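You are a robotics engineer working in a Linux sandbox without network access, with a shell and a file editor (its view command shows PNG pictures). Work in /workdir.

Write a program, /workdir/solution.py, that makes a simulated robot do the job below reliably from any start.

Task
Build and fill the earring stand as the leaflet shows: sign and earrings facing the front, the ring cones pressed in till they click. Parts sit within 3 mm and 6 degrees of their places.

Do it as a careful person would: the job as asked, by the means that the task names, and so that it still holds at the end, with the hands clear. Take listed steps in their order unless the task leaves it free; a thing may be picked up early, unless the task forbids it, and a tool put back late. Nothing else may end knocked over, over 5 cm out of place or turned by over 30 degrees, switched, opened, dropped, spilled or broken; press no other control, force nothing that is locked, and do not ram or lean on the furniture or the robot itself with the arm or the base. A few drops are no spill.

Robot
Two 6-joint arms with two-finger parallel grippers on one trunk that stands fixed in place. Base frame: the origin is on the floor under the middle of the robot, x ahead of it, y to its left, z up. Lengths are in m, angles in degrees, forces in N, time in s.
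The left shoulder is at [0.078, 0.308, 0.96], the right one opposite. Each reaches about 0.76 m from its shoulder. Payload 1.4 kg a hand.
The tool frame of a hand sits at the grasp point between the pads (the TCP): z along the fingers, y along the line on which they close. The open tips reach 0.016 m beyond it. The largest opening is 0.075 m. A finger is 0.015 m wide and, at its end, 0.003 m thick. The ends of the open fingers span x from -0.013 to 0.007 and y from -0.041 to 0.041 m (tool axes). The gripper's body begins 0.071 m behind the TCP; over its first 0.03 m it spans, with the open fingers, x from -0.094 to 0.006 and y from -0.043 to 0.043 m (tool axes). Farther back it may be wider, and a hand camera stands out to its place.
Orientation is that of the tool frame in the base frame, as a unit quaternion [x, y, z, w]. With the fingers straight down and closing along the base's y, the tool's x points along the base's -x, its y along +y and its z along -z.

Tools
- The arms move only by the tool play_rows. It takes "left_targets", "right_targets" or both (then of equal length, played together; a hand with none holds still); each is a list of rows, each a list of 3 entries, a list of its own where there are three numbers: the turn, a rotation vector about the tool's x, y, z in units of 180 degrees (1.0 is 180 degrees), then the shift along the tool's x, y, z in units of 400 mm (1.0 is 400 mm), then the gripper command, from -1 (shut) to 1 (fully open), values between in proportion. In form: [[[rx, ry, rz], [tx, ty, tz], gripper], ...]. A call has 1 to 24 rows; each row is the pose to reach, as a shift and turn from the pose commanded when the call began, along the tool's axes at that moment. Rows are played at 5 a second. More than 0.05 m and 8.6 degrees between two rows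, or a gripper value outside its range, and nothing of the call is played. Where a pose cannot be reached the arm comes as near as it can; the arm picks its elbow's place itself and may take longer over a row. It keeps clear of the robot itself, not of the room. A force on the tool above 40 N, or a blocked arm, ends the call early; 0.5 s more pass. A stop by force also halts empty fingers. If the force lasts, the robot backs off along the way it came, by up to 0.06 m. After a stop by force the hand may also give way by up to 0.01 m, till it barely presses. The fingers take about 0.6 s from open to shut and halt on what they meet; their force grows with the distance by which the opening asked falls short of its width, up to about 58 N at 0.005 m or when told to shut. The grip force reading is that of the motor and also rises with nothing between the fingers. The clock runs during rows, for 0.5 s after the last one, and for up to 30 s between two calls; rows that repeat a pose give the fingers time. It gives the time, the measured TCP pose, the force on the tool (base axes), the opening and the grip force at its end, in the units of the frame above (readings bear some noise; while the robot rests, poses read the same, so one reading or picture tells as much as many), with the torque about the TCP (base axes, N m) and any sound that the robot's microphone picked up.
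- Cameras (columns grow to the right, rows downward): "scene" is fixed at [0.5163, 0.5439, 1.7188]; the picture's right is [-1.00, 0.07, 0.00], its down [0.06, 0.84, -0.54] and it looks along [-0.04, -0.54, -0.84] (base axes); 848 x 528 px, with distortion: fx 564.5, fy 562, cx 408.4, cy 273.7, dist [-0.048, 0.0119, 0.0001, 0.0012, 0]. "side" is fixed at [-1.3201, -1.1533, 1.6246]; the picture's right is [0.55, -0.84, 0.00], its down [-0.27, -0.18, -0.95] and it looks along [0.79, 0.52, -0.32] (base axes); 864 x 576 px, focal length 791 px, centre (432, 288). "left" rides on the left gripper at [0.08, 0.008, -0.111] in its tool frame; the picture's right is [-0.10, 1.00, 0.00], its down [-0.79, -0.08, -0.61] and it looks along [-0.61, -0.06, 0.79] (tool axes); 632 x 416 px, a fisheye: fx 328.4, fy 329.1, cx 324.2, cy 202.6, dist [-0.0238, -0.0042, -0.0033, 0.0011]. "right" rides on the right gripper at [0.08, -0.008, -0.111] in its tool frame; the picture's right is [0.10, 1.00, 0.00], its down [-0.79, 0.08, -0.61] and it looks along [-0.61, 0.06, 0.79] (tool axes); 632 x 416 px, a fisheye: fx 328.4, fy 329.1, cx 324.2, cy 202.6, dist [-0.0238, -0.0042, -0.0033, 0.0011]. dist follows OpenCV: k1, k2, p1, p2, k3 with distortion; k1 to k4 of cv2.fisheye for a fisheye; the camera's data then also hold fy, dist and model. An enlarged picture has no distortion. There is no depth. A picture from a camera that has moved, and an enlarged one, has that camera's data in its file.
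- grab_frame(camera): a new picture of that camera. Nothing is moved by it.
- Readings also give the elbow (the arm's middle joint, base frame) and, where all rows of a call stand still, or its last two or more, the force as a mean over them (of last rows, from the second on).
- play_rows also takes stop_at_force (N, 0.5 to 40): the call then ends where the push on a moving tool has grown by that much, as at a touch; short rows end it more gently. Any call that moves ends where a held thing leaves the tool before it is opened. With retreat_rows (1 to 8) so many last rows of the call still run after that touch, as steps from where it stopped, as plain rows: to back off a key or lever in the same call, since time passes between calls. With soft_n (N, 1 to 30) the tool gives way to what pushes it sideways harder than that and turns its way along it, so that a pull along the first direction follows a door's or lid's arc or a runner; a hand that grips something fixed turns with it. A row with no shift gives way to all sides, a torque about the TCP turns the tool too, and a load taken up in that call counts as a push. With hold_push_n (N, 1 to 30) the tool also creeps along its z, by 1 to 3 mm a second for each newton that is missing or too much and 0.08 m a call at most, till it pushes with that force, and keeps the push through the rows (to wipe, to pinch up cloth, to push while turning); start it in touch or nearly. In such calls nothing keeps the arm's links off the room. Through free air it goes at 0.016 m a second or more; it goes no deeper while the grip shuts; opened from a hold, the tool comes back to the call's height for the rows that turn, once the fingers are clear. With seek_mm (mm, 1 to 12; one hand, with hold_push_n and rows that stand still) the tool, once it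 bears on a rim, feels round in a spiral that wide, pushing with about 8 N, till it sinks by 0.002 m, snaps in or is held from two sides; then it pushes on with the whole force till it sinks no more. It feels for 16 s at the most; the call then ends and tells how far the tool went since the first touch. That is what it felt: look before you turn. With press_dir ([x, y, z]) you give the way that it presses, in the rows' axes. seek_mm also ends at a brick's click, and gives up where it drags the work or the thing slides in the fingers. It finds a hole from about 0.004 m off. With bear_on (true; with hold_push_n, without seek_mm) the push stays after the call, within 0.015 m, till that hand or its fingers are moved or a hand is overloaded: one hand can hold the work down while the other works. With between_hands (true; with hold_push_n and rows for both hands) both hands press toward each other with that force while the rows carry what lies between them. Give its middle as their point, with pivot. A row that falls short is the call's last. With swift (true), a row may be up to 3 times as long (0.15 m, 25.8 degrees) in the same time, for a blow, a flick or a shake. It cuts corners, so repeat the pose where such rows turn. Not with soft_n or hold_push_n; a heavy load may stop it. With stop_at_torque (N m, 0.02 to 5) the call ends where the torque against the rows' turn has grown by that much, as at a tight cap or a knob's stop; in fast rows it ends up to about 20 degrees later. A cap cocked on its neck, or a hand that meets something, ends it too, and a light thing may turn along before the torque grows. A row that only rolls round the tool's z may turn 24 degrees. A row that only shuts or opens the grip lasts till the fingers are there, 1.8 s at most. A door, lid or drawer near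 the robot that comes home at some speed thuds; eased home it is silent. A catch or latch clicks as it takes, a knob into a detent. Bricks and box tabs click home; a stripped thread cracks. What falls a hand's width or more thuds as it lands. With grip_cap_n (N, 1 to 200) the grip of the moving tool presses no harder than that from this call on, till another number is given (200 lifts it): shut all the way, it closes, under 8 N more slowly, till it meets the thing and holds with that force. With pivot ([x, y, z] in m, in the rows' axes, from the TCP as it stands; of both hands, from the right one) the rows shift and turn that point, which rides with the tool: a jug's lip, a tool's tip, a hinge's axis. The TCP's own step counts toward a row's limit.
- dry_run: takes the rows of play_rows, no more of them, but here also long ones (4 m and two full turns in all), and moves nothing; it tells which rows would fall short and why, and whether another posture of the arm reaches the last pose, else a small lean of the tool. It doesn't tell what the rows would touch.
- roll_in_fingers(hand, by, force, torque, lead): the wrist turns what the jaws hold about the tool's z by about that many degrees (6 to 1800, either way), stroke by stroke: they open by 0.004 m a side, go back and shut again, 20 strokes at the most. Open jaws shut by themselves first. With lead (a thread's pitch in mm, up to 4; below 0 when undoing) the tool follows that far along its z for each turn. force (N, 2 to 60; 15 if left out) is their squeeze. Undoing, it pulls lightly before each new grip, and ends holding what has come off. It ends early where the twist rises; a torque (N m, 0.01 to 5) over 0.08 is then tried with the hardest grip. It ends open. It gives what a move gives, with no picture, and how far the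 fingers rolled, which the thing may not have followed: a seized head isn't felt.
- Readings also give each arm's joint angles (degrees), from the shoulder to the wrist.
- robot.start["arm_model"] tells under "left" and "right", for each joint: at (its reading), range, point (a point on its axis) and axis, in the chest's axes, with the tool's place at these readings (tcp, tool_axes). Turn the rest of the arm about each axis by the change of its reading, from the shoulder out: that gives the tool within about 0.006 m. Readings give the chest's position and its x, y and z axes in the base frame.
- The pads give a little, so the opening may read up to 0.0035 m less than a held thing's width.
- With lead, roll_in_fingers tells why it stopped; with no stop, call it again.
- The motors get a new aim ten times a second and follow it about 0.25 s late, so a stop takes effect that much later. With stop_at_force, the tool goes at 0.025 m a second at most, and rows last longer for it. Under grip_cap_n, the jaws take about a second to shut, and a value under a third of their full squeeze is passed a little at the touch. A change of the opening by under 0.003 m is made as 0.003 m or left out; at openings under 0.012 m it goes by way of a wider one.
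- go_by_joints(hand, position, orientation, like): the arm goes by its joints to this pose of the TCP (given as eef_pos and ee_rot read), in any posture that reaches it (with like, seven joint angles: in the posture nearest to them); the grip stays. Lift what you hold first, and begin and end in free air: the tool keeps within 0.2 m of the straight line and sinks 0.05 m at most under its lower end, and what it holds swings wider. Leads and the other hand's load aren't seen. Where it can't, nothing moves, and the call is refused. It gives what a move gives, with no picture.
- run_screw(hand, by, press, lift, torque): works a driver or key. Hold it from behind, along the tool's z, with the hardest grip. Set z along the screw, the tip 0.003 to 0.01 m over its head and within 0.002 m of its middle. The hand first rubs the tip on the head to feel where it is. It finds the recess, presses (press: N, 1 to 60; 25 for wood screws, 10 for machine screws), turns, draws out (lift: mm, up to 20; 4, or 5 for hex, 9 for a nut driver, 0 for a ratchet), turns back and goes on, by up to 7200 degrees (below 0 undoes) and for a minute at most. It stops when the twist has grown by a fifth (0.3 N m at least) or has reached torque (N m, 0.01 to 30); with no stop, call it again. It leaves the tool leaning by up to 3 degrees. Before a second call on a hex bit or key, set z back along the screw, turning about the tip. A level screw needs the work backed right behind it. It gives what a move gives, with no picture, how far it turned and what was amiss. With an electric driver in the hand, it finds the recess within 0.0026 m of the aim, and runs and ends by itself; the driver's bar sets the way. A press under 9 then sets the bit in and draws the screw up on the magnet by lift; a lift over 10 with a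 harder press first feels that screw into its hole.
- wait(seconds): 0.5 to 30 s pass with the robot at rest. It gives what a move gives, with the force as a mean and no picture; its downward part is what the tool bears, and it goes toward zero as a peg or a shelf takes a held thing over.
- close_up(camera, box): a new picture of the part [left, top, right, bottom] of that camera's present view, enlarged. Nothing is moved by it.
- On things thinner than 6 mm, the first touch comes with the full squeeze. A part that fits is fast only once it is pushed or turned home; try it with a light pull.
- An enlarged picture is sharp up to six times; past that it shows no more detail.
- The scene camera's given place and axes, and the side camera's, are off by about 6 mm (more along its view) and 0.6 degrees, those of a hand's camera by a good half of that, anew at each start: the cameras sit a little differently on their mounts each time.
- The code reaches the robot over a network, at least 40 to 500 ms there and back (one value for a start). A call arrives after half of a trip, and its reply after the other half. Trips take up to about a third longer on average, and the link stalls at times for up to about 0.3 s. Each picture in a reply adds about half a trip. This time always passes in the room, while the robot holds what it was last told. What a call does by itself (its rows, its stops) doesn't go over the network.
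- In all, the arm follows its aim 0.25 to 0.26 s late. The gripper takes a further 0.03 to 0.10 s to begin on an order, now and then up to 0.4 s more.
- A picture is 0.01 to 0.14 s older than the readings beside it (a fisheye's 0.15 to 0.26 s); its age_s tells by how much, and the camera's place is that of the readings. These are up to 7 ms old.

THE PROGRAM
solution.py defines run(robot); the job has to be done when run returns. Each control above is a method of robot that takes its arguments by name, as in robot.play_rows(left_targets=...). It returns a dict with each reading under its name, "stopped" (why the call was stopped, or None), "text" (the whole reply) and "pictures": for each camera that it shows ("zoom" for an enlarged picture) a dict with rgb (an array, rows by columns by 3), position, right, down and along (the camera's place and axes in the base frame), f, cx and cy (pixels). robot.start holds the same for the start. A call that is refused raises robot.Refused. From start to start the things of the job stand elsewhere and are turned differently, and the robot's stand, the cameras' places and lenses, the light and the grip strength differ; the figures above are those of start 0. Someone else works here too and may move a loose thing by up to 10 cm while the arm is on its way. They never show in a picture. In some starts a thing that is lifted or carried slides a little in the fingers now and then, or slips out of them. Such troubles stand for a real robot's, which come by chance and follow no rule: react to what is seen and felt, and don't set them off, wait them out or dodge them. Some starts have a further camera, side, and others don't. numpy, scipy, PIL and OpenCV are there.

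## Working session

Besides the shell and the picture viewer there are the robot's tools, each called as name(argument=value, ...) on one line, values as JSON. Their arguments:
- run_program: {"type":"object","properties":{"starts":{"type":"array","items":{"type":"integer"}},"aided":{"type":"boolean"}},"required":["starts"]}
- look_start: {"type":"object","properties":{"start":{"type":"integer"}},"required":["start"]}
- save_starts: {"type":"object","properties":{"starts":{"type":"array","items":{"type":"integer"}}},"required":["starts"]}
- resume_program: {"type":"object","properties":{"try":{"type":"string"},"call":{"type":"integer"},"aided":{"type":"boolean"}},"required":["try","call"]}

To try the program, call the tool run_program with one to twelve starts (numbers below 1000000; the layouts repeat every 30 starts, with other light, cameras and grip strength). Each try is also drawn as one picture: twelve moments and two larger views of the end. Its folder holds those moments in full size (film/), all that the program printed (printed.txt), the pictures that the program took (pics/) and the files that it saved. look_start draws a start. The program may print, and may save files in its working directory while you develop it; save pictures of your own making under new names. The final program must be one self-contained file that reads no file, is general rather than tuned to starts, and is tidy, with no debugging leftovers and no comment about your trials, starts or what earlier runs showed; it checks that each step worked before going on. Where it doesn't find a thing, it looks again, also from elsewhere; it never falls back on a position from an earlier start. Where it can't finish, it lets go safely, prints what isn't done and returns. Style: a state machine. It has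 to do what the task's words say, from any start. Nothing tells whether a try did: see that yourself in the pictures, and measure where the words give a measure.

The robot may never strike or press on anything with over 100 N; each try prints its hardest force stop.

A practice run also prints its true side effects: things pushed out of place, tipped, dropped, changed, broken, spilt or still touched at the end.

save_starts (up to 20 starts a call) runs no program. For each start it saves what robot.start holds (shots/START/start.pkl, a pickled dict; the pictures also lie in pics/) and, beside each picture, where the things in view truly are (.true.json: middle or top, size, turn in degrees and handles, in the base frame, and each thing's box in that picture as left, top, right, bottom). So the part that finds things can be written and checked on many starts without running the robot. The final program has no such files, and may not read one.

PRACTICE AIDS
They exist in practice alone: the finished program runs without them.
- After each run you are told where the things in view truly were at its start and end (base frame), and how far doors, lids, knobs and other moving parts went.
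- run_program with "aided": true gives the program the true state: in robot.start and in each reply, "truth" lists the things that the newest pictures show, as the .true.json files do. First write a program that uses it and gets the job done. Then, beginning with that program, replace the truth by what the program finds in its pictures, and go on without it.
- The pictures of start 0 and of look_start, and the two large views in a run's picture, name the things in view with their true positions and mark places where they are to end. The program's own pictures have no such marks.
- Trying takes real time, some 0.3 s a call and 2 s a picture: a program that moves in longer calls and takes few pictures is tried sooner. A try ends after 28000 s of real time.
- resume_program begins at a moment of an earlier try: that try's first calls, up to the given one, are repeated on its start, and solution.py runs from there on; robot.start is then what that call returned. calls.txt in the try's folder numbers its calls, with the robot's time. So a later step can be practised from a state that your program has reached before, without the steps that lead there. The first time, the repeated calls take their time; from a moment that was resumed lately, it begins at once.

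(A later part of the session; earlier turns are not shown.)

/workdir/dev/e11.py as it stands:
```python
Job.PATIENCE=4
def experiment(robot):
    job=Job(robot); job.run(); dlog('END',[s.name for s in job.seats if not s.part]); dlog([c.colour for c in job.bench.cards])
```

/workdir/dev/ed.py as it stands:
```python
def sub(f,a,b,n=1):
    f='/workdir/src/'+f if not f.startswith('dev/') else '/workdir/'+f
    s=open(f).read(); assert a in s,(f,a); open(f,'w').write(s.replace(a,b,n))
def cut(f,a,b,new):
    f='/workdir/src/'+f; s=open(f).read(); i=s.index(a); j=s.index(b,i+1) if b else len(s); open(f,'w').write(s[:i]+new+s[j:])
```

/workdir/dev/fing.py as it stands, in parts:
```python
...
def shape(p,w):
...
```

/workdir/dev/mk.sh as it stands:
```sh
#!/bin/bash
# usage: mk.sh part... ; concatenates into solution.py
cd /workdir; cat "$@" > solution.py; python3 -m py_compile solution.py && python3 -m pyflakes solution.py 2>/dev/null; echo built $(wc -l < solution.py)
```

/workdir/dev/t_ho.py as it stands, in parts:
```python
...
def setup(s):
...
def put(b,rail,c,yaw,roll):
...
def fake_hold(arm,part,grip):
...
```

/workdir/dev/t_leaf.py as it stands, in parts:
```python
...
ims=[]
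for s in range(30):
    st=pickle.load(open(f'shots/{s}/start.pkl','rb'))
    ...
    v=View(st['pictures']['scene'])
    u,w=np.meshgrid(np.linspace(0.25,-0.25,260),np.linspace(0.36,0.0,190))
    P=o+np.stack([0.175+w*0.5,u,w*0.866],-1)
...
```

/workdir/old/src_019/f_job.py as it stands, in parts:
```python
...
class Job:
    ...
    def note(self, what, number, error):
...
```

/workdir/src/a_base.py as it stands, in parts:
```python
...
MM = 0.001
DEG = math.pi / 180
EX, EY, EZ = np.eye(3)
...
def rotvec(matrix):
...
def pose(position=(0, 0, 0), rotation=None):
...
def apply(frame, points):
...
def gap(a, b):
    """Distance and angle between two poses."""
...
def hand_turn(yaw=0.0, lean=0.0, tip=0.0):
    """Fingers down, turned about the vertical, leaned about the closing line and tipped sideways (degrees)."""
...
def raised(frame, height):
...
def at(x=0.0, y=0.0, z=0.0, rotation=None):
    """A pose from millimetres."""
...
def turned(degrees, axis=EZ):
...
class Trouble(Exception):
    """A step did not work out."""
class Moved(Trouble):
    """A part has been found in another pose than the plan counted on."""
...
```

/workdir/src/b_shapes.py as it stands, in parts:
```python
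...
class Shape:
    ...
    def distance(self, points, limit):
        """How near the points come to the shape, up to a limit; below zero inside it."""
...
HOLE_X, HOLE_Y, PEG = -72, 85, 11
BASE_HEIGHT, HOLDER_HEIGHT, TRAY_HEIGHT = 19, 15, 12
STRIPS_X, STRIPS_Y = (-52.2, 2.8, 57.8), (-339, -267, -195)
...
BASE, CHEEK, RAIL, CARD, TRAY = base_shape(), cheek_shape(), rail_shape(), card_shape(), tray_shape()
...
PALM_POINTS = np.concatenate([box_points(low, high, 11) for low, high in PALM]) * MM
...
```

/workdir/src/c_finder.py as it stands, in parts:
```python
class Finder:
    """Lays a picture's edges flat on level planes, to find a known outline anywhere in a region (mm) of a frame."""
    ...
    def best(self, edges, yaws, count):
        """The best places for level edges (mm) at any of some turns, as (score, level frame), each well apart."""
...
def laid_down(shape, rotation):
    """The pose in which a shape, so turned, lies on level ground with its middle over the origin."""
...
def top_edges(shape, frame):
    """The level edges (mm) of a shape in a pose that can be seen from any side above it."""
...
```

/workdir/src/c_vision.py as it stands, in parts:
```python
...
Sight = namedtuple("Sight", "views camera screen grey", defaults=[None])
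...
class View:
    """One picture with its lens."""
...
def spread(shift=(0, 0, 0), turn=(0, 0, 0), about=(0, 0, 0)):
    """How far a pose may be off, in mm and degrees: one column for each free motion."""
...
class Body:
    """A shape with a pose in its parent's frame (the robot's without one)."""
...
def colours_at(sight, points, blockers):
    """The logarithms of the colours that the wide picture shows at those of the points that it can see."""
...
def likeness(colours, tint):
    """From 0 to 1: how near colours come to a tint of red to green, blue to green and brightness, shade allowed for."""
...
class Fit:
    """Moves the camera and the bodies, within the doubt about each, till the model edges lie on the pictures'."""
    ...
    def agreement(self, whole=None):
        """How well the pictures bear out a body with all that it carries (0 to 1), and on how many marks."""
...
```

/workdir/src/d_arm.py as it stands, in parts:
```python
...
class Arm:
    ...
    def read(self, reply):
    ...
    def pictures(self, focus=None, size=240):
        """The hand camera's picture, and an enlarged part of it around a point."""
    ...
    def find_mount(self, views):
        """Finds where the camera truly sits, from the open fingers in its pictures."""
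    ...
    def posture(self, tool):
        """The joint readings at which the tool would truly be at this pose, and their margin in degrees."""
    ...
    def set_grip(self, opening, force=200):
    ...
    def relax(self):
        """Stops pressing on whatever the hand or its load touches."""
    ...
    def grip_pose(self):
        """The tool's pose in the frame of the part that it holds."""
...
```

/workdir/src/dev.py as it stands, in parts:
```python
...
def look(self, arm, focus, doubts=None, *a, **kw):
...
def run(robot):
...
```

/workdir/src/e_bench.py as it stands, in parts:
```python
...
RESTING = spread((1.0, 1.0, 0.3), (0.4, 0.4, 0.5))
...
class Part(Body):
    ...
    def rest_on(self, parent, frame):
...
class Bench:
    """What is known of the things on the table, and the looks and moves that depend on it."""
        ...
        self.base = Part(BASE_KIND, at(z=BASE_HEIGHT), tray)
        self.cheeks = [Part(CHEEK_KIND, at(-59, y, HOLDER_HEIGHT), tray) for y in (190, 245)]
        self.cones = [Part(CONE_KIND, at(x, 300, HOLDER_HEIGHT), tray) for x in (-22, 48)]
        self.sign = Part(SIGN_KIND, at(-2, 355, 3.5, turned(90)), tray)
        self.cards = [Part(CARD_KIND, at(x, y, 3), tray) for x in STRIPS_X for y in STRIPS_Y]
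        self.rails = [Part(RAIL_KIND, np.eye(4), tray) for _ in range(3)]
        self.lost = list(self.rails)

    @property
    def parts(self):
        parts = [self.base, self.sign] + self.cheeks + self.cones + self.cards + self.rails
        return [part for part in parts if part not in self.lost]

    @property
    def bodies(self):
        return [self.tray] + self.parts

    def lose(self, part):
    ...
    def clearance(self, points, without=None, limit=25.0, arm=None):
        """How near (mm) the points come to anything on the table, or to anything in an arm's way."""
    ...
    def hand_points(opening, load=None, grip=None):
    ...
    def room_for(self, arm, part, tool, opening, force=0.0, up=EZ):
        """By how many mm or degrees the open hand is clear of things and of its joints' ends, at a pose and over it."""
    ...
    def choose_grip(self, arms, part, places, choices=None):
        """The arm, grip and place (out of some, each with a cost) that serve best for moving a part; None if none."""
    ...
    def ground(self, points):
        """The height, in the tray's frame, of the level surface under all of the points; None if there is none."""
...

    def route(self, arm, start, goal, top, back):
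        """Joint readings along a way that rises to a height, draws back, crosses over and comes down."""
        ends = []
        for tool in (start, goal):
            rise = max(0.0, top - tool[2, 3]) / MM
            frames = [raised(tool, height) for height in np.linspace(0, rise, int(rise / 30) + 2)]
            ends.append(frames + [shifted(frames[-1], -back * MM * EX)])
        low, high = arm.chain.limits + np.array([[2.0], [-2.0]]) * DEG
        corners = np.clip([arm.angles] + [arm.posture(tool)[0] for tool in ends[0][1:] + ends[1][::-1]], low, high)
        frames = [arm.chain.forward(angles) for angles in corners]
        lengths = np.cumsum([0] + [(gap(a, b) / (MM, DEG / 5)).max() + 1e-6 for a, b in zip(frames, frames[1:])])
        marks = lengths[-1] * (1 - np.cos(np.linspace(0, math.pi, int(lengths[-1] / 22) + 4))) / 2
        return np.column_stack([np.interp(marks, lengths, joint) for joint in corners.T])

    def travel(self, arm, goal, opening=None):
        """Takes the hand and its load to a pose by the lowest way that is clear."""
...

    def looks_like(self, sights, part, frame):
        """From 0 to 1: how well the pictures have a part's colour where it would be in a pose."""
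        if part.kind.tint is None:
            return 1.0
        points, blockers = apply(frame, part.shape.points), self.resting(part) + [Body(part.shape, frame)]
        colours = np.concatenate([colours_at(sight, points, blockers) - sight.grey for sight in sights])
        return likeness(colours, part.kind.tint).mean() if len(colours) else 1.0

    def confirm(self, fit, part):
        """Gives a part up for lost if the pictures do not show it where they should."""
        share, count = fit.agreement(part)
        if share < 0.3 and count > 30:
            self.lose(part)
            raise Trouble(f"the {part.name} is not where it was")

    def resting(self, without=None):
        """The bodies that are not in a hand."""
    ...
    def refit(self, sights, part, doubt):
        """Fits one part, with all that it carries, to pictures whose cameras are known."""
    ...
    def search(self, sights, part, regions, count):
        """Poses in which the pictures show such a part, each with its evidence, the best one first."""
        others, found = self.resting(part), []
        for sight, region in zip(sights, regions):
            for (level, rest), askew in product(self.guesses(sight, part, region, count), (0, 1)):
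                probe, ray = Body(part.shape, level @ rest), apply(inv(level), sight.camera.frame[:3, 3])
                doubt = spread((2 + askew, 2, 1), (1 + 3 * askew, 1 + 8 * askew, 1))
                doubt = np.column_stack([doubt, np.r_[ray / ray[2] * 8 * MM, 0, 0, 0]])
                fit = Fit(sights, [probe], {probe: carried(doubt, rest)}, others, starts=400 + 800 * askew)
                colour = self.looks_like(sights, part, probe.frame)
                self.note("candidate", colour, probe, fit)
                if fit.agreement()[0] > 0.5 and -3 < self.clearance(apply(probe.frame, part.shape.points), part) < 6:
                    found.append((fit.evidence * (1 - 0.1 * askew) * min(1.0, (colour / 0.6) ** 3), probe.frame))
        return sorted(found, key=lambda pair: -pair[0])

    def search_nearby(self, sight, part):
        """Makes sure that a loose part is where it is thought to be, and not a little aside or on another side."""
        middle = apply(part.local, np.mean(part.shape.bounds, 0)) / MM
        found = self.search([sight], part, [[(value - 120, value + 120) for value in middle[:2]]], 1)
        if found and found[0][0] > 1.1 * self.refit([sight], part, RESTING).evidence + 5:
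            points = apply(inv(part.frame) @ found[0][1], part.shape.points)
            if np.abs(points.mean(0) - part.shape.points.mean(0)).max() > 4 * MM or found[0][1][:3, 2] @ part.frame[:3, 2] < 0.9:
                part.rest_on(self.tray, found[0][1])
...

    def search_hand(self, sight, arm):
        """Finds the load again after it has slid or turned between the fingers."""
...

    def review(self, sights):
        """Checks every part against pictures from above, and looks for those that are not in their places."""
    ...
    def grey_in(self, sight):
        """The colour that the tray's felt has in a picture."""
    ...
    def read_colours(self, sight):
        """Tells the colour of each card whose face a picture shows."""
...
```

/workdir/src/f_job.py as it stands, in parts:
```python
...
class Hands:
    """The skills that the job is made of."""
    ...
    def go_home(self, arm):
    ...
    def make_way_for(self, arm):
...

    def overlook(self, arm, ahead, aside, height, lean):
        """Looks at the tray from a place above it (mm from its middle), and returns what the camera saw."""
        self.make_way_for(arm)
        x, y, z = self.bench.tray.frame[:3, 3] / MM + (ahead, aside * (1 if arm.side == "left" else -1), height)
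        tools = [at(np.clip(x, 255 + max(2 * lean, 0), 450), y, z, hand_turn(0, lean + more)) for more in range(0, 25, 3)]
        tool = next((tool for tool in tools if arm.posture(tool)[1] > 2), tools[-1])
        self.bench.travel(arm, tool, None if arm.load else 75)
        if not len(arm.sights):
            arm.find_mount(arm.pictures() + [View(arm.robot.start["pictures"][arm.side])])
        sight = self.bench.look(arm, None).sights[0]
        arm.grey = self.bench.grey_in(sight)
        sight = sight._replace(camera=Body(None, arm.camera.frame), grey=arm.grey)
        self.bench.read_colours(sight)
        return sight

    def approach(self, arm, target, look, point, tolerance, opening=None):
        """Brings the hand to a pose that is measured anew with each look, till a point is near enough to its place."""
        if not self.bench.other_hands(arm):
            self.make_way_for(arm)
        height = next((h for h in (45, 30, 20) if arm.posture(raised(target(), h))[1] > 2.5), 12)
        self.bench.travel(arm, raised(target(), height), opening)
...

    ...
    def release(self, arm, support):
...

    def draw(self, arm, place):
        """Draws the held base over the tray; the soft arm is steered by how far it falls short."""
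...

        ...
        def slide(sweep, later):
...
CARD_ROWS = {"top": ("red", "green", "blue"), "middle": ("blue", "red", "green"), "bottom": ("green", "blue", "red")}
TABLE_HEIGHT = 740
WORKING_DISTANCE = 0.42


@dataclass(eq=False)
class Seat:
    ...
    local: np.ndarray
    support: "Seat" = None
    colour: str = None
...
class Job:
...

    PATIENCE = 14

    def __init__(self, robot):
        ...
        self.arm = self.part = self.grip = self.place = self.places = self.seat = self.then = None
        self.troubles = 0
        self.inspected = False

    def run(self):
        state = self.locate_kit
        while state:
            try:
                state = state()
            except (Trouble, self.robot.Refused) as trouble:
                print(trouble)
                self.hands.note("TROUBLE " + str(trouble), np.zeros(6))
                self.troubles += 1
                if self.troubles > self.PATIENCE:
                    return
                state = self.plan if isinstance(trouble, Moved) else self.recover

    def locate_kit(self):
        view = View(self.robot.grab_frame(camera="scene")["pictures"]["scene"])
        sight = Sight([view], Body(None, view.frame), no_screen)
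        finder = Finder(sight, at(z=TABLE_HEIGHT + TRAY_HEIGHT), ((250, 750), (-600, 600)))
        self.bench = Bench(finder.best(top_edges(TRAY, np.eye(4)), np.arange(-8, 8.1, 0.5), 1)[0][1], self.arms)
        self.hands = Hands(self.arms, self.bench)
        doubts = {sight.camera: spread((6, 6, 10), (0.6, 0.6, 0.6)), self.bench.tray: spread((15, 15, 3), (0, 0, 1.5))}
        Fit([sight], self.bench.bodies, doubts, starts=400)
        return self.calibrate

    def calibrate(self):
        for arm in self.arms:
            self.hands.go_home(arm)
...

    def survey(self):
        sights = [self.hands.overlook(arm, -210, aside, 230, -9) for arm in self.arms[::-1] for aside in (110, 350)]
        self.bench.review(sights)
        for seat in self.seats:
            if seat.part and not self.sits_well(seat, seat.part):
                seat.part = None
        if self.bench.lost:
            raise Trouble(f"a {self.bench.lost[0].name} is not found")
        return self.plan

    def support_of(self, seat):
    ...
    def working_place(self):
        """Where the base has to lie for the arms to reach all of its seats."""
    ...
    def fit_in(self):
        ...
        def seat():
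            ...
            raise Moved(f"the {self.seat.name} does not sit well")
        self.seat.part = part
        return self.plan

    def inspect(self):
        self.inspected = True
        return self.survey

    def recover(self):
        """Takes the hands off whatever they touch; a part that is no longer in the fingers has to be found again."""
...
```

View /tmp/a.png

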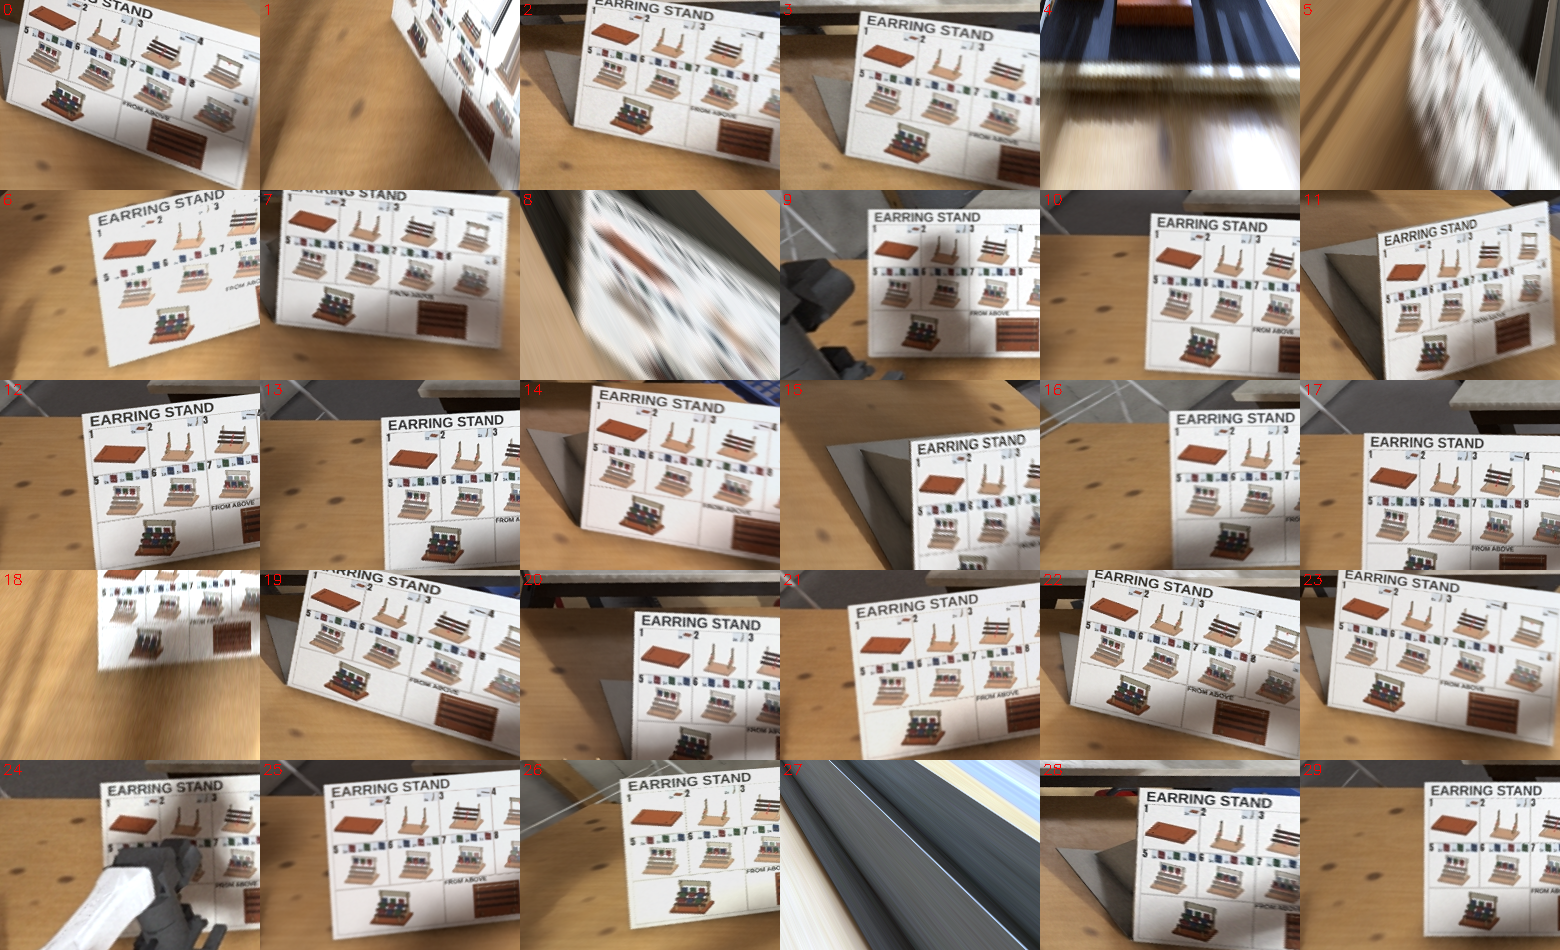

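```bash
cd /workdir; python3 - <<'E'
s=open('dev/t_leaf.py').read()
s=s.replace("range(30)","(0,2,3,7,10,12,13,17,19,21,22,23,25,26,28,29)").replace("np.linspace(0.25,-0.25,260),np.linspace(0.36,0.0,190)","np.linspace(0.2,-0.3,780),np.linspace(0.26,0.12,200)").replace("cols=6","cols=2")
exec(s)
E
```

```text
(no output)
```

View /tmp/a.png

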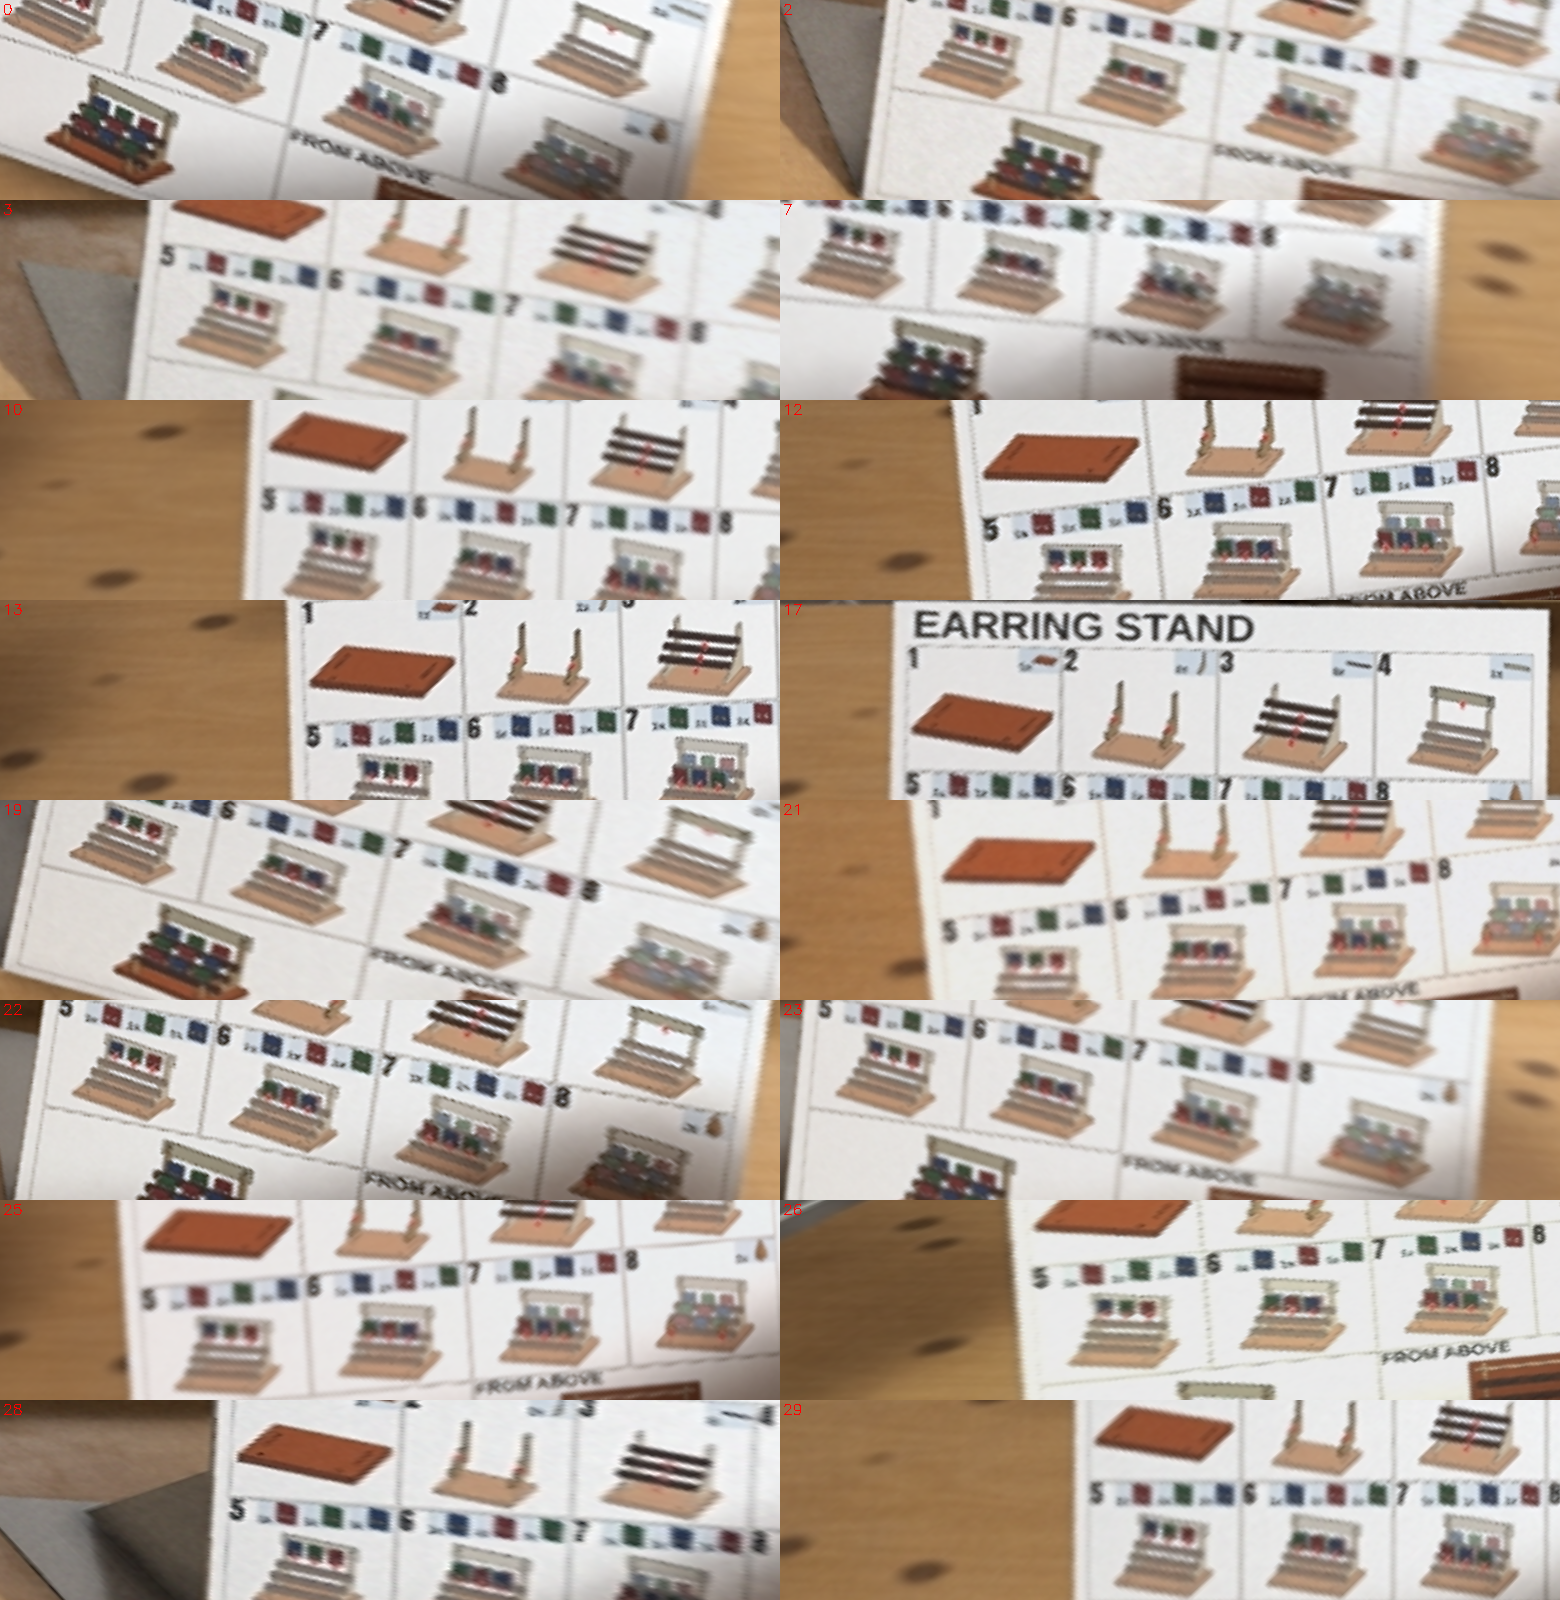

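```bash
cd /workdir; python3 - <<'E'
exec(open('/workdir/dev/ed.py').read())
cut('e_bench.py','    def looks_like(','    def confirm(','''    def colour_credit(self, sights, part, frame):
        """From 0 to 1: how well the pictures have a part's colour where it would be in a pose."""
        if part.kind.tint is None:
            return 1.0
        points, blockers = apply(frame, part.shape.points), self.resting(part) + [Body(part.shape, frame)]
        colours = np.concatenate([colours_at(sight, points, blockers) - sight.grey for sight in sights])
        return min(1.0, likeness(colours, part.kind.tint).mean() / 0.6) ** 3 if len(colours) else 1.0

''')
sub('e_bench.py',"colour = self.looks_like(sights, part, probe.frame)","colour = self.colour_credit(sights, part, probe.frame)")
sub('e_bench.py',"min(1.0, (colour / 0.6) ** 3)","colour")
cut('e_bench.py','        if found and found[0][0] > 1.1 *','    def search_hand(','''        own = self.refit([sight], part, RESTING).evidence * self.colour_credit([sight], part, part.frame)
        evidence, frame = found[0] if found else (0.0, part.frame)
        self.note("nearby %.0f" % own, evidence, part, None)
        if max(own, evidence) < 8:
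            self.lose(part)
            raise Trouble(f"the {part.name} is not where it was")
        middles = [apply(place, np.mean(part.shape.bounds, 0)) for place in (frame, part.frame)]
        if evidence > 1.1 * own + 4 and (math.dist(*middles) > 4 * MM or frame[:3, 2] @ part.frame[:3, 2] < 0.9):
            part.rest_on(self.tray, frame)
            raise Moved(f"the {part.name} lies otherwise than it did")

''')
sub('e_bench.py','''    @property
    def parts(self):''','''    @classmethod
    def seen_in(cls, view, arms):
        """The bench as a picture of the whole table shows it; None if it does not show the kit."""
        sight = Sight([view], Body(None, view.frame), no_screen)
        finder = Finder(sight, at(z=TABLE_HEIGHT + TRAY_HEIGHT), ((250, 750), (-600, 600)))
        for _, kit in finder.best(top_edges(TRAY, np.eye(4)), np.arange(-8, 8.1, 0.5), 2):
            bench, sight.camera.local = cls(kit, arms), view.frame
            doubts = {sight.camera: spread((6, 6, 10), (0.6, 0.6, 0.6)), bench.tray: spread((15, 15, 3), (0, 0, 1.5))}
            share, count = Fit([sight], bench.bodies, doubts, starts=400).agreement()
            bench.seen = share, count
            if share > 0.0 and count > 150:
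                return bench
        return None

    @property
    def parts(self):''')
sub('f_job.py',"TABLE_HEIGHT = 740\n","")
sub('b_shapes.py',"BASE_HEIGHT, HOLDER_HEIGHT, TRAY_HEIGHT = 19, 15, 12","BASE_HEIGHT, HOLDER_HEIGHT, TRAY_HEIGHT, TABLE_HEIGHT = 19, 15, 12, 740")
E
cat > dev/t_kit2.py <<'E'
exec(open('/workdir/dev/lib.py').read())
for s in range(30):
    st=pickle.load(open(f'shots/{s}/start.pkl','rb'))
    T={}
    for f in glob.glob(f'/workdir/shots/{s}/pics/*.true.json'):
        d=json.load(open(f))
        for t in (d if isinstance(d,list) else d.get('things',d)): T[t['name']]=t
    o=np.array(T['earring sign']['centre'])+[0.002,-0.355,0]; o[2]=0.752
    out=[]
    for c in ('scene','side','left','right'):
        if c not in st['pictures']: out.append(' '*30); continue
        b=Bench.seen_in(View(st['pictures'][c]),[])
        out.append('%-30s'%('none' if b is None else '%.2f/%d %s %.1f'%(*b.seen,((b.tray.frame[:3,3]-o)/MM).round().astype(int),rotvec(b.tray.frame)[2]/DEG)))
    print(s,*out)
E
time python3 dev/t_kit2.py
```

```text
0 0.79/610 [-5  4  0] -0.0       0.28/353 [-236  -26    0] 2.6  0.53/504 [9 7 1] 0.9           0.48/455 [ 17 -10   0] -1.7   
1 0.70/748 [2 1 0] -0.3          0.74/561 [ 3 -7 -1] 0.3        0.35/796 [-22 -25  -1] -4.5    0.26/414 [-176    8    0] -5.0
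2 0.73/620 [ 2  1 -1] 0.9        0.75/568 [5 4 0] 0.2           0.55/701 [  0 -10   0] -2.8    0.22/347 [-173    7    0] -0.8
3 0.69/629 [5 3 0] 0.2           0.68/512 [-3  5  1] 0.5        0.50/765 [ -3 -13   0] -3.3    0.29/370 [-242  -11   -1] 3.5 
4 0.72/889 [7 8 1] 0.2           0.38/717 [ 16 -64   2] 2.1     0.56/834 [ -8 -16   0] -4.2    0.61/496 [  6 -12   0] -0.9   
5 0.73/797 [-4  9  0] -0.1       0.60/587 [ 9 -9 -1] -0.4       0.56/460 [ 1 -1  0] -0.4       0.57/465 [ 23 -29   0] -3.6   
6 0.71/577 [ 8 -3  0] -0.4       0.70/789 [5 0 0] 0.1           0.53/819 [ 2 -3  0] 0.5        0.32/315 [-7 13  0] -0.8      
7 0.60/440 [9 2 0] 0.2           0.74/695 [ -1 -13   0] -0.1    0.55/477 [-11  -7   1] -1.2    0.52/482 [-14  -3   0] 1.4    
8 0.76/647 [-8  0  1] -0.2       0.76/546 [ 0  7 -1] 0.2        0.51/814 [-10 -11  -1] -1.0    0.30/383 [-258   -3   -2] 4.2 
9 0.61/583 [4 8 0] 0.7           0.76/712 [ 4 -6  0] 0.2        0.64/491 [-23  -5   0] -3.3    0.66/742 [-2 -4  0] 0.1       
10 0.59/499 [8 7 1] -0.2          0.76/722 [-3  1  0] 0.1        0.54/697 [  2 -10   0] -2.9    0.29/358 [-155   -9    0] -3.8
11 0.78/650 [ 3  3 -1] 0.3        0.66/534 [-1 -2  0] -0.1       0.33/470 [ 29 -70  -1] 4.8     0.30/430 [-193  -24    1] 1.6 
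12 0.68/688 [3 2 1] 0.1           0.71/772 [-4  8  0] 0.3        0.60/533 [-28 -15   1] -3.6    0.24/389 [-185   22    1] -0.4
13 0.68/652 [-1 -1 -1] 0.2        0.76/701 [-6 -2  0] -0.2       0.52/770 [  2 -13   0] -2.5    0.27/366 [-179    0    1] -3.6
14 0.73/649 [-6  4  0] -0.4       0.66/682 [ 3 -1  0] -0.2       0.56/803 [5 1 0] -0.3          0.24/653 [ -35 -257    2] -2.3
15 0.76/631 [ 4 -4  0] 0.7        0.70/463 [14 -3 -1] -0.4       0.57/496 [-10 -18   1] -2.7    0.53/350 [-25  17   0] 3.5    
16 0.67/594 [ 0 11 -1] 0.4        0.66/684 [-5 -2  0] 0.2        0.58/487 [-8 -3  1] -0.9       0.28/202 [-218  228    2] 1.4 
17 0.67/650 [-3  0 -1] 0.2        0.74/802 [-5 -2  1] -0.0       0.52/497 [ -5 -13   1] -1.2    0.30/418 [-182  -16    3] 1.1 
18 0.74/730 [11 -2  0] -0.2       0.63/632 [ 8  4 -1] -0.0       0.64/513 [-8 -5  0] -0.4       0.55/407 [ 3 -7  1] 0.4       
19 0.76/611 [6 6 0] 0.3           0.79/914 [-2 -1  0] 0.0        0.54/561 [ 1 -4  0] -0.2       0.48/324 [-11   6   0] 1.5    
20 0.63/573 [ 2 -7  0] -0.2       0.62/480 [1 2 0] 0.2           0.60/448 [-39 -20   0] -4.7    0.22/577 [  -7 -229   -1] 2.2 
21 0.63/619 [ 2 -4  0] -0.0       0.72/766 [-5  5  0] -0.2       0.55/539 [-15  -9   0] -2.5    0.29/191 [-211  225    0] -0.7
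22 0.69/678 [-6 -5  1] -0.3       0.77/701 [4 7 0] 0.1           0.62/454 [-11 -11   1] -1.7    0.55/472 [  4 -12  -1] -0.4   
23 0.70/662 [ 6 -1  0] 0.2        0.53/299 [ 20 -11  -1] -0.3    0.59/527 [-16 -11   0] -2.2    0.29/247 [-254  185   -1] 2.7 
24 0.58/445 [ 5 -4  0] 0.3        0.72/663 [-1 -1  0] 0.3        0.66/560 [27 10  0] 3.4        0.68/635 [-5  1 -1] 1.8       
25 0.63/611 [2 8 0] 0.4           0.69/770 [0 1 0] -0.2          0.26/794 [ 12 -56   1] 4.3     0.28/210 [-251  218    0] 2.3 
26 0.71/652 [-6 -2  0] 0.2        0.75/680 [-6  3  0] -0.1       0.48/775 [ 2 -4  0] -0.2       0.25/372 [-161    6   -2] -4.5
27 0.77/804 [-5  2  0] 0.2        0.68/716 [-6  8  0] -0.2       0.61/533 [14  8  1] 1.6        0.50/431 [-1 -1  0] 0.0       
28 0.77/631 [-10 -12   0] -0.5    0.70/721 [ 1 -6  0] 0.0        0.58/537 [-10   3   0] -0.6    0.26/469 [-229  -32    0] 2.1 
29 0.64/575 [-7 -3  0] 0.1        0.77/757 [8 2 1] 0.5           0.55/559 [16 14  1] 2.3        0.49/424 [ 23 -17   1] -2.4   
real	3m23.967s
user	3m34.678s
sys	0m1.872s
```

```bash
cd /workdir; python3 - <<'E'
exec(open('/workdir/dev/ed.py').read())
sub('e_bench.py',"""            bench.seen = share, count
            if share > 0.0 and""","""            if share > 0.45 and""")
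cut('f_job.py','    def overlook(','    def approach(','''    def overlook(self, arm, ahead, aside, height, lean):
        """Looks at the tray from a place above it (mm from its middle), and returns what the camera saw."""
        self.make_way_for(arm)
        x, y, z = self.bench.tray.frame[:3, 3] / MM + (ahead, aside * (1 if arm.side == "left" else -1), height)
        tools = [at(np.clip(x, 255 + max(2 * lean, 0), 450), y, z + higher, hand_turn(0, lean + more))
                 for higher in (0, 40, 80) for more in range(0, 25, 3)]
        points = self.bench.hand_points(75, arm.load, arm.load and arm.grip_pose())
        for tool in tools:
            if arm.posture(tool)[1] > 2 and self.bench.clearance(apply(tool, points), arm.load) > 15:
                break
        self.bench.travel(arm, tool, None if arm.load else 75)
        if not len(arm.sights):
            arm.find_mount(arm.pictures() + [View(arm.robot.start["pictures"][arm.side])])
        sight = self.bench.look(arm, None).sights[0]
        arm.grey = self.bench.grey_in(sight)
        sight = sight._replace(camera=Body(None, arm.camera.frame), grey=arm.grey)
        self.bench.read_colours(sight)
        return sight

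''')
sub('f_job.py','''    def draw(self, arm, place):''','''    def lay_aside(self, arm):
        """Lowers the load, as it is held, onto a free spot and lets it go there."""
        part, grip = arm.load, arm.grip_pose()
        places = self.bench.spots_for(arm)
        if not places:
            raise Trouble(f"there is no room to put the {part.name} down")
        self.bench.travel(arm, raised(places[0], 30) @ grip)
        arm.slide(places[0] @ grip)
        self.release(arm, self.bench.tray)

    def draw(self, arm, place):''')
sub('e_bench.py','''    def route(self''','''    def spots_for(self, arm):
        """Poses in which a hand's load, turned as it is, just touches the tray with room around it; the best first."""
        part, grip = arm.load, arm.grip_pose()
        rest = laid_down(part.shape, part.frame[:3, :3])
        points, places = self.hand_points(arm.width + 15, part, grip), []
        for x, y, yaw in product(range(-180, 60, 20), range(-380, 381, 20), (0, 45, -45, 90, -90)):
            place = self.tray.frame @ at(x, y, 0, turned(yaw)) @ rest
            if self.ground(apply(place, part.shape.points[::5])) == 0 and arm.posture(place @ grip)[1] > 5:
                room = self.clearance(apply(raised(place @ grip, 12), points), part, 14)
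                if room > 10:
                    places.append((abs(yaw) / 45 + gap(place, part.frame)[0] / 0.1 - room, place))
        return [place for _, place in sorted(places, key=lambda pair: pair[0])]

    def route(self''')
sub('f_job.py','WORKING_DISTANCE = 0.42\n','''WORKING_DISTANCE = 0.42
VIEWPOINTS = [[(-210, aside, 230, -9) for aside in (110, 350)], [(-130, aside, 240, 5) for aside in (30, 230, 430)]]
''')
cut('f_job.py','    def run(self):','    def calibrate(','''    def run(self):
        state = self.locate_kit
        while state:
            try:
                state = state()
            except (Trouble, self.robot.Refused) as trouble:
                print(f"{state.__name__}: {trouble}")
                self.hands.note("TROUBLE " + str(trouble), np.zeros(6))
                self.troubles += 1
                if self.troubles > self.PATIENCE:
                    state = self.give_up
                else:
                    state = self.plan if isinstance(trouble, Moved) else self.recover

    def locate_kit(self):
        for camera in ("scene", "side", "left", "right") * 2:
            if camera in self.robot.start["pictures"]:
                self.bench = Bench.seen_in(View(self.robot.grab_frame(camera=camera)["pictures"][camera]), self.arms)
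                if self.bench:
                    self.hands = Hands(self.arms, self.bench)
                    return self.calibrate
        print("The kit is not found; nothing is done.")
        return None

''')
cut('f_job.py','    def survey(self):','        for seat in self.seats:\n            if seat.part and not','''    def survey(self):
        """Checks the whole bench from above, and from more places if a part is missing or troubles pile up."""
        sights = []
        for viewpoints in VIEWPOINTS:
            sights += [self.hands.overlook(arm, *viewpoint) for arm in self.arms[::-1] for viewpoint in viewpoints]
            if self.troubles < 3 or viewpoints is VIEWPOINTS[-1]:
                self.bench.review(sights)
                if not self.bench.lost:
                    break
''')
sub('f_job.py','''        self.seat.part = part
        return self.plan''','''        self.seat.part = part
        filled = sum(seat.part is not None for seat in self.seats)
        if filled > self.most_filled:
            self.most_filled, self.troubles = filled, 0
        return self.plan''')
sub('f_job.py',"        self.troubles = 0\n        self.inspected","        self.troubles = self.most_filled = 0\n        self.inspected")
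sub('f_job.py',"PATIENCE = 14","PATIENCE = 8")
cut('f_job.py','    def recover(self):',None,'''    def ease_off(self, arm):
        """Takes a hand off whatever it touches; a part that is no longer in its fingers has to be found again."""
        arm.slack = np.zeros(6)
        arm.relax()
        if arm.load is self.bench.base:
            self.hands.release(arm, self.bench.tray)
        elif arm.load and arm.width < arm.held_width / 2:
            self.bench.lose(arm.load)
            arm.load = None
        if arm.load is None and arm.opening == 0:
            arm.set_grip(arm.width + 10)

    def recover(self):
        for arm in self.arms:
            self.ease_off(arm)
        return self.survey if all(len(arm.sights) for arm in self.arms) else self.calibrate

    def give_up(self):
        for arm in self.arms:
            try:
                self.ease_off(arm)
                if arm.load:
                    self.hands.lay_aside(arm)
                self.hands.go_home(arm)
            except (Trouble, self.robot.Refused) as trouble:
                print(f"give_up: {trouble}")
        empty = [seat.name for seat in self.seats if seat.part is None]
        print("Not done: " + (", ".join(empty) or "the last check") + ".")

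    def finish(self):
        for arm in self.arms:
            self.hands.go_home(arm)
        print("The earring stand is built and filled.")
''')
s=open('dev/e11.py').read().replace("Job.PATIENCE=4","Job.PATIENCE=5"); open('dev/e11.py','w').write(s)
E
cat dev/t_ho.py | head -40; dev/mk.sh $(cat dev/core) src/dev.py dev/e11.py
```

```text
exec(open('/workdir/dev/sv.py').read())
Hands.note=lambda *a:None; Bench.note=lambda *a:None
def setup(s):
    class R: start=pickle.load(open(f'/workdir/shots/{s%30}/start.pkl','rb'))
    job=Job(R); T=true_rails(s)
    sg=[t for f in glob.glob(f'/workdir/shots/{s%30}/pics/*.true.json') for t in (lambda d:d if isinstance(d,list) else d.get('things',d))(json.load(open(f))) if 'sign' in t['name']][0]
    b=job.bench=Bench(pose([sg['centre'][0]+.002,sg['centre'][1]-.355,.752]),job.arms); job.hands=Hands(job.arms,b)
    return job,b,T
def put(b,rail,c,yaw,roll):
    rail.rest_on(b.tray,b.tray.frame@at(*c,turned(yaw+90)@turned(roll,EY))@pose(-np.mean(RAIL.bounds,0)))
    if rail in b.lost: b.lost.remove(rail)
def fake_hold(arm,part,grip):
    arm.angles=arm.posture(part.frame@grip.frame)[0]; arm.camera.local=part.frame@grip.frame@arm.mount; arm.width=grip.width-1; arm.hold(part,grip.frame)
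def show(t): return '%s z%s'%((t[:3,3]/MM).round(),t[:3,2].round(2))
if __name__=='__main__':
  for s in (10,18,21,29):
    for roll in (90,-90):
        job,b,T=setup(s); b.base.rest_on(b.tray,job.working_place())
        for seat,ch in zip(job.seats,b.cheeks): ch.rest_on(b.base,b.base.frame@seat.local)
        c,yaw,_=[t for t in T if t[2]>45][0]; rail=b.rails[0]; put(b,rail,c,yaw,roll)
        places=[(0,b.base.frame@job.seats[4].local)]; t0=time.time()
        st=job.begin(rail,places,job.fit_in)
        if not st: print(s,roll,'no grip'); continue
        A=job.arm; B=job.arms[1-job.arms.index(A)]; t1=time.time()
        print(s,roll,A.side,'grip',(job.grip.frame[:3,3]/MM).round(),'pick',show(rail.frame@job.grip.frame),'margin %.0f'%A.posture(rail.frame@job.grip.frame)[1],'%.1fs'%(t1-t0))
        fake_hold(A,rail,job.grip); m=b.choose_meeting(A,B,places)
        if m is None: print('    no meeting'); continue
        A.camera.local=m@A.mount; _,g,_=b.choose_grip([B],rail,places); tb=rail.frame@g.frame
        print('    A',show(m),(A.posture(m)[0]/DEG).round(),'B',show(tb),(B.posture(tb)[0]/DEG).round(),(g.frame[:3,3]/MM).round(),'clear %.0f'%b.clearance(apply(tb,b.hand_points(28)),rail,60,B),'%.1fs'%(time.time()-t1))
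built 1923
```

```bash
cd /workdir; cat > dev/t_slid.py <<'E'
__name__='x'
exec(open('/workdir/dev/t_ho.py').read())
for s in (2,5):
    job,b,T=setup(s); b.base.rest_on(b.tray,job.working_place())
    for r,(c,yaw,_) in zip(b.rails,[((-157,330,11),-90,0),((-175,-265,11),-90,0),((-142,-265,11),-90,0)]): put(b,r,c,yaw,0)
    for c,col in zip(b.cards,['red','blue','green']*3): c.colour=col
    for seat in job.seats:
        place=job.support_of(seat).frame@seat.local; used=[x.part for x in job.seats]
        for part in b.parts:
            if part.kind is seat.kind and part.colour==seat.colour and part not in used:
                ch=b.choose_grip(job.arms,part,[(0,place)])
                if ch: break
        arm,grip,_=ch; fake_hold(arm,part,grip); g0=arm.grip_pose(); out=[]
        for ang in (-40,-30,-20,-10,0,10,20,30,40):
            g=g0@at(rotation=turned(ang,EY))
            own=part.shape.distance(apply(g,PALM_POINTS),25*MM)/MM
            out.append('%5.0f%s'%(b.room_for(arm,part,place@g,arm.width+1+2*part.kind.room,part.kind.snap),'*' if own<0 else ' '))
        arm.camera.local=raised(arm.tool,50)@arm.mount
        t=time.time(); n=len(b.spots_for(arm)) if seat.name in('right cheek','sign','top rail','left ring cone','red card of the top row') else -1
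        print(s,'%-28s'%seat.name,arm.side[0],'lean %2.0f'%(math.acos(-g0[2,2])/DEG),*out,n,'%.0fs'%(time.time()-t))
        arm.load=None; part.rest_on(job.support_of(seat),place); seat.part=part
E
python3 dev/t_slid.py
```

```text
Traceback (most recent call last):
  File "/workdir/dev/t_slid.py", line 2, in <module>
    exec(open('/workdir/dev/t_ho.py').read())
    ~~~~^^^^^^^^^^^^^^^^^^^^^^^^^^^^^^^^^^^^^
  File "<string>", line 1, in <module>
  File "<string>", line 1, in <module>
  File "<string>", line 1, in <module>
  File "<string>", line 240, in <module>
AttributeError: 'NoneType' object has no attribute '__dict__'. Did you mean: '__dir__'?
```

```bash
cd /workdir; python3 - <<'E'
exec(open('/workdir/dev/ed.py').read())
sub('f_job.py','support: "Seat" = None','support: object = None')
E
python3 dev/t_slid.py
```

```text
2 right cheek                  l lean 42   -14      7     16     14     12      9*     6*     2*   -93* 97 6s
2 left cheek                   l lean 42   -19      7     22     22     20     17*    15*    12*     9* -1 0s
2 top rail                     l lean 20    -1      5     10      8      7      5      3     -3    -93  14 3s
2 middle rail                  r lean 20    -5     -2      1      2      4      0    -93    -93    -93  -1 0s
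2 bottom rail                  r lean 20    -5     -2      1      2      4      1    -93    -93    -93  -1 0s
2 sign                         l lean 56   -21*     3*    10      7      5      3     -0    -93    -93  16 4s
2 red card of the top row      r lean 42     6      6      6      6      5      1     -0    -93    -93  234 7s
2 green card of the top row    r lean 50     9      9     10     10      7      3     -3    -93    -93  -1 0s
2 blue card of the top row     r lean 58     6      6      6      6      4     -1    -93    -93    -93  -1 0s
2 blue card of the middle row  r lean 42    16     16     16     14     12      9      6      1    -93  -1 0s
2 red card of the middle row   r lean 42     9      9     10     10      7      4     -0    -93    -93  -1 0s
2 green card of the middle row l lean 58   -41    -15      9     10     10     10     10      9      0  -1 0s
2 green card of the bottom row r lean 42    16     16     16     16     14     12      9      5     -0  -1 0s
2 blue card of the bottom row  r lean 42     9      9     10     10     10      8      5      1    -93  -1 0s
2 red card of the bottom row   r lean 50     9      9     10      9      7      4      0    -93    -93  -1 0s
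2 right ring cone              l lean 35   -24     -7      3      2      3      2      0     -1     -2  -1 0s
2 left ring cone               l lean 45   -54    -32    -14     -1      6      3      1      0     -0  253 7s
5 right cheek                  r lean 58   -51*   -32     -8     16     22     21     19     16*    13* 54 6s
5 left cheek                   l lean 42   -14      7     18     17     14     12*     9*     6*     2* -1 0s
5 top rail                     l lean 40    -0     -1     -1      5      5      2    -93    -93    -93  3 4s
5 middle rail                  r lean 20    -5     -2      1      2      4      4      4      1     -5  -1 0s
5 bottom rail                  r lean 20    -5     -2      1      2      4      4      4      1     -4  -1 0s
5 sign                         l lean 56     2*     5*    10      7      3     -1    -93    -93    -93  9 5s
5 red card of the top row      r lean 42     6      6      6      6      5      1     -0     -2     -2  356 6s
5 green card of the top row    r lean 42     9      9     10     10     10     10      2     -1    -93  -1 0s
5 blue card of the top row     r lean 42     6      6      6      6      5      1     -0    -93    -93  -1 0s
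5 blue card of the middle row  r lean 42     3     16     16     17     16     15      7      1     -1  -1 0s
5 red card of the middle row   r lean 42     9      9     10     10     10     10      7      1     -1  -1 0s
5 green card of the middle row r lean 42     9      9     10     10     10     10      7      1     -1  -1 0s
5 green card of the bottom row r lean 42   -10     14     16     17     16     16     13      5     -0  -1 0s
5 blue card of the bottom row  r lean 42     3      9     10     10     10     10      9      5     -0  -1 0s
5 red card of the bottom row   r lean 42     9      9     10     10     10     10      9      5     -0  -1 0s
5 right ring cone              l lean 45   -48    -13      7      3      6      3      1     -3    -93  -1 0s
5 left ring cone               l lean 25   -25    -35    -35    -15      2      0     -1     -2     -1  193 7s
```

```bash
cd /workdir; dev/mk.sh $(cat dev/core) src/dev.py dev/e11.py
```

```text
built 1923
```

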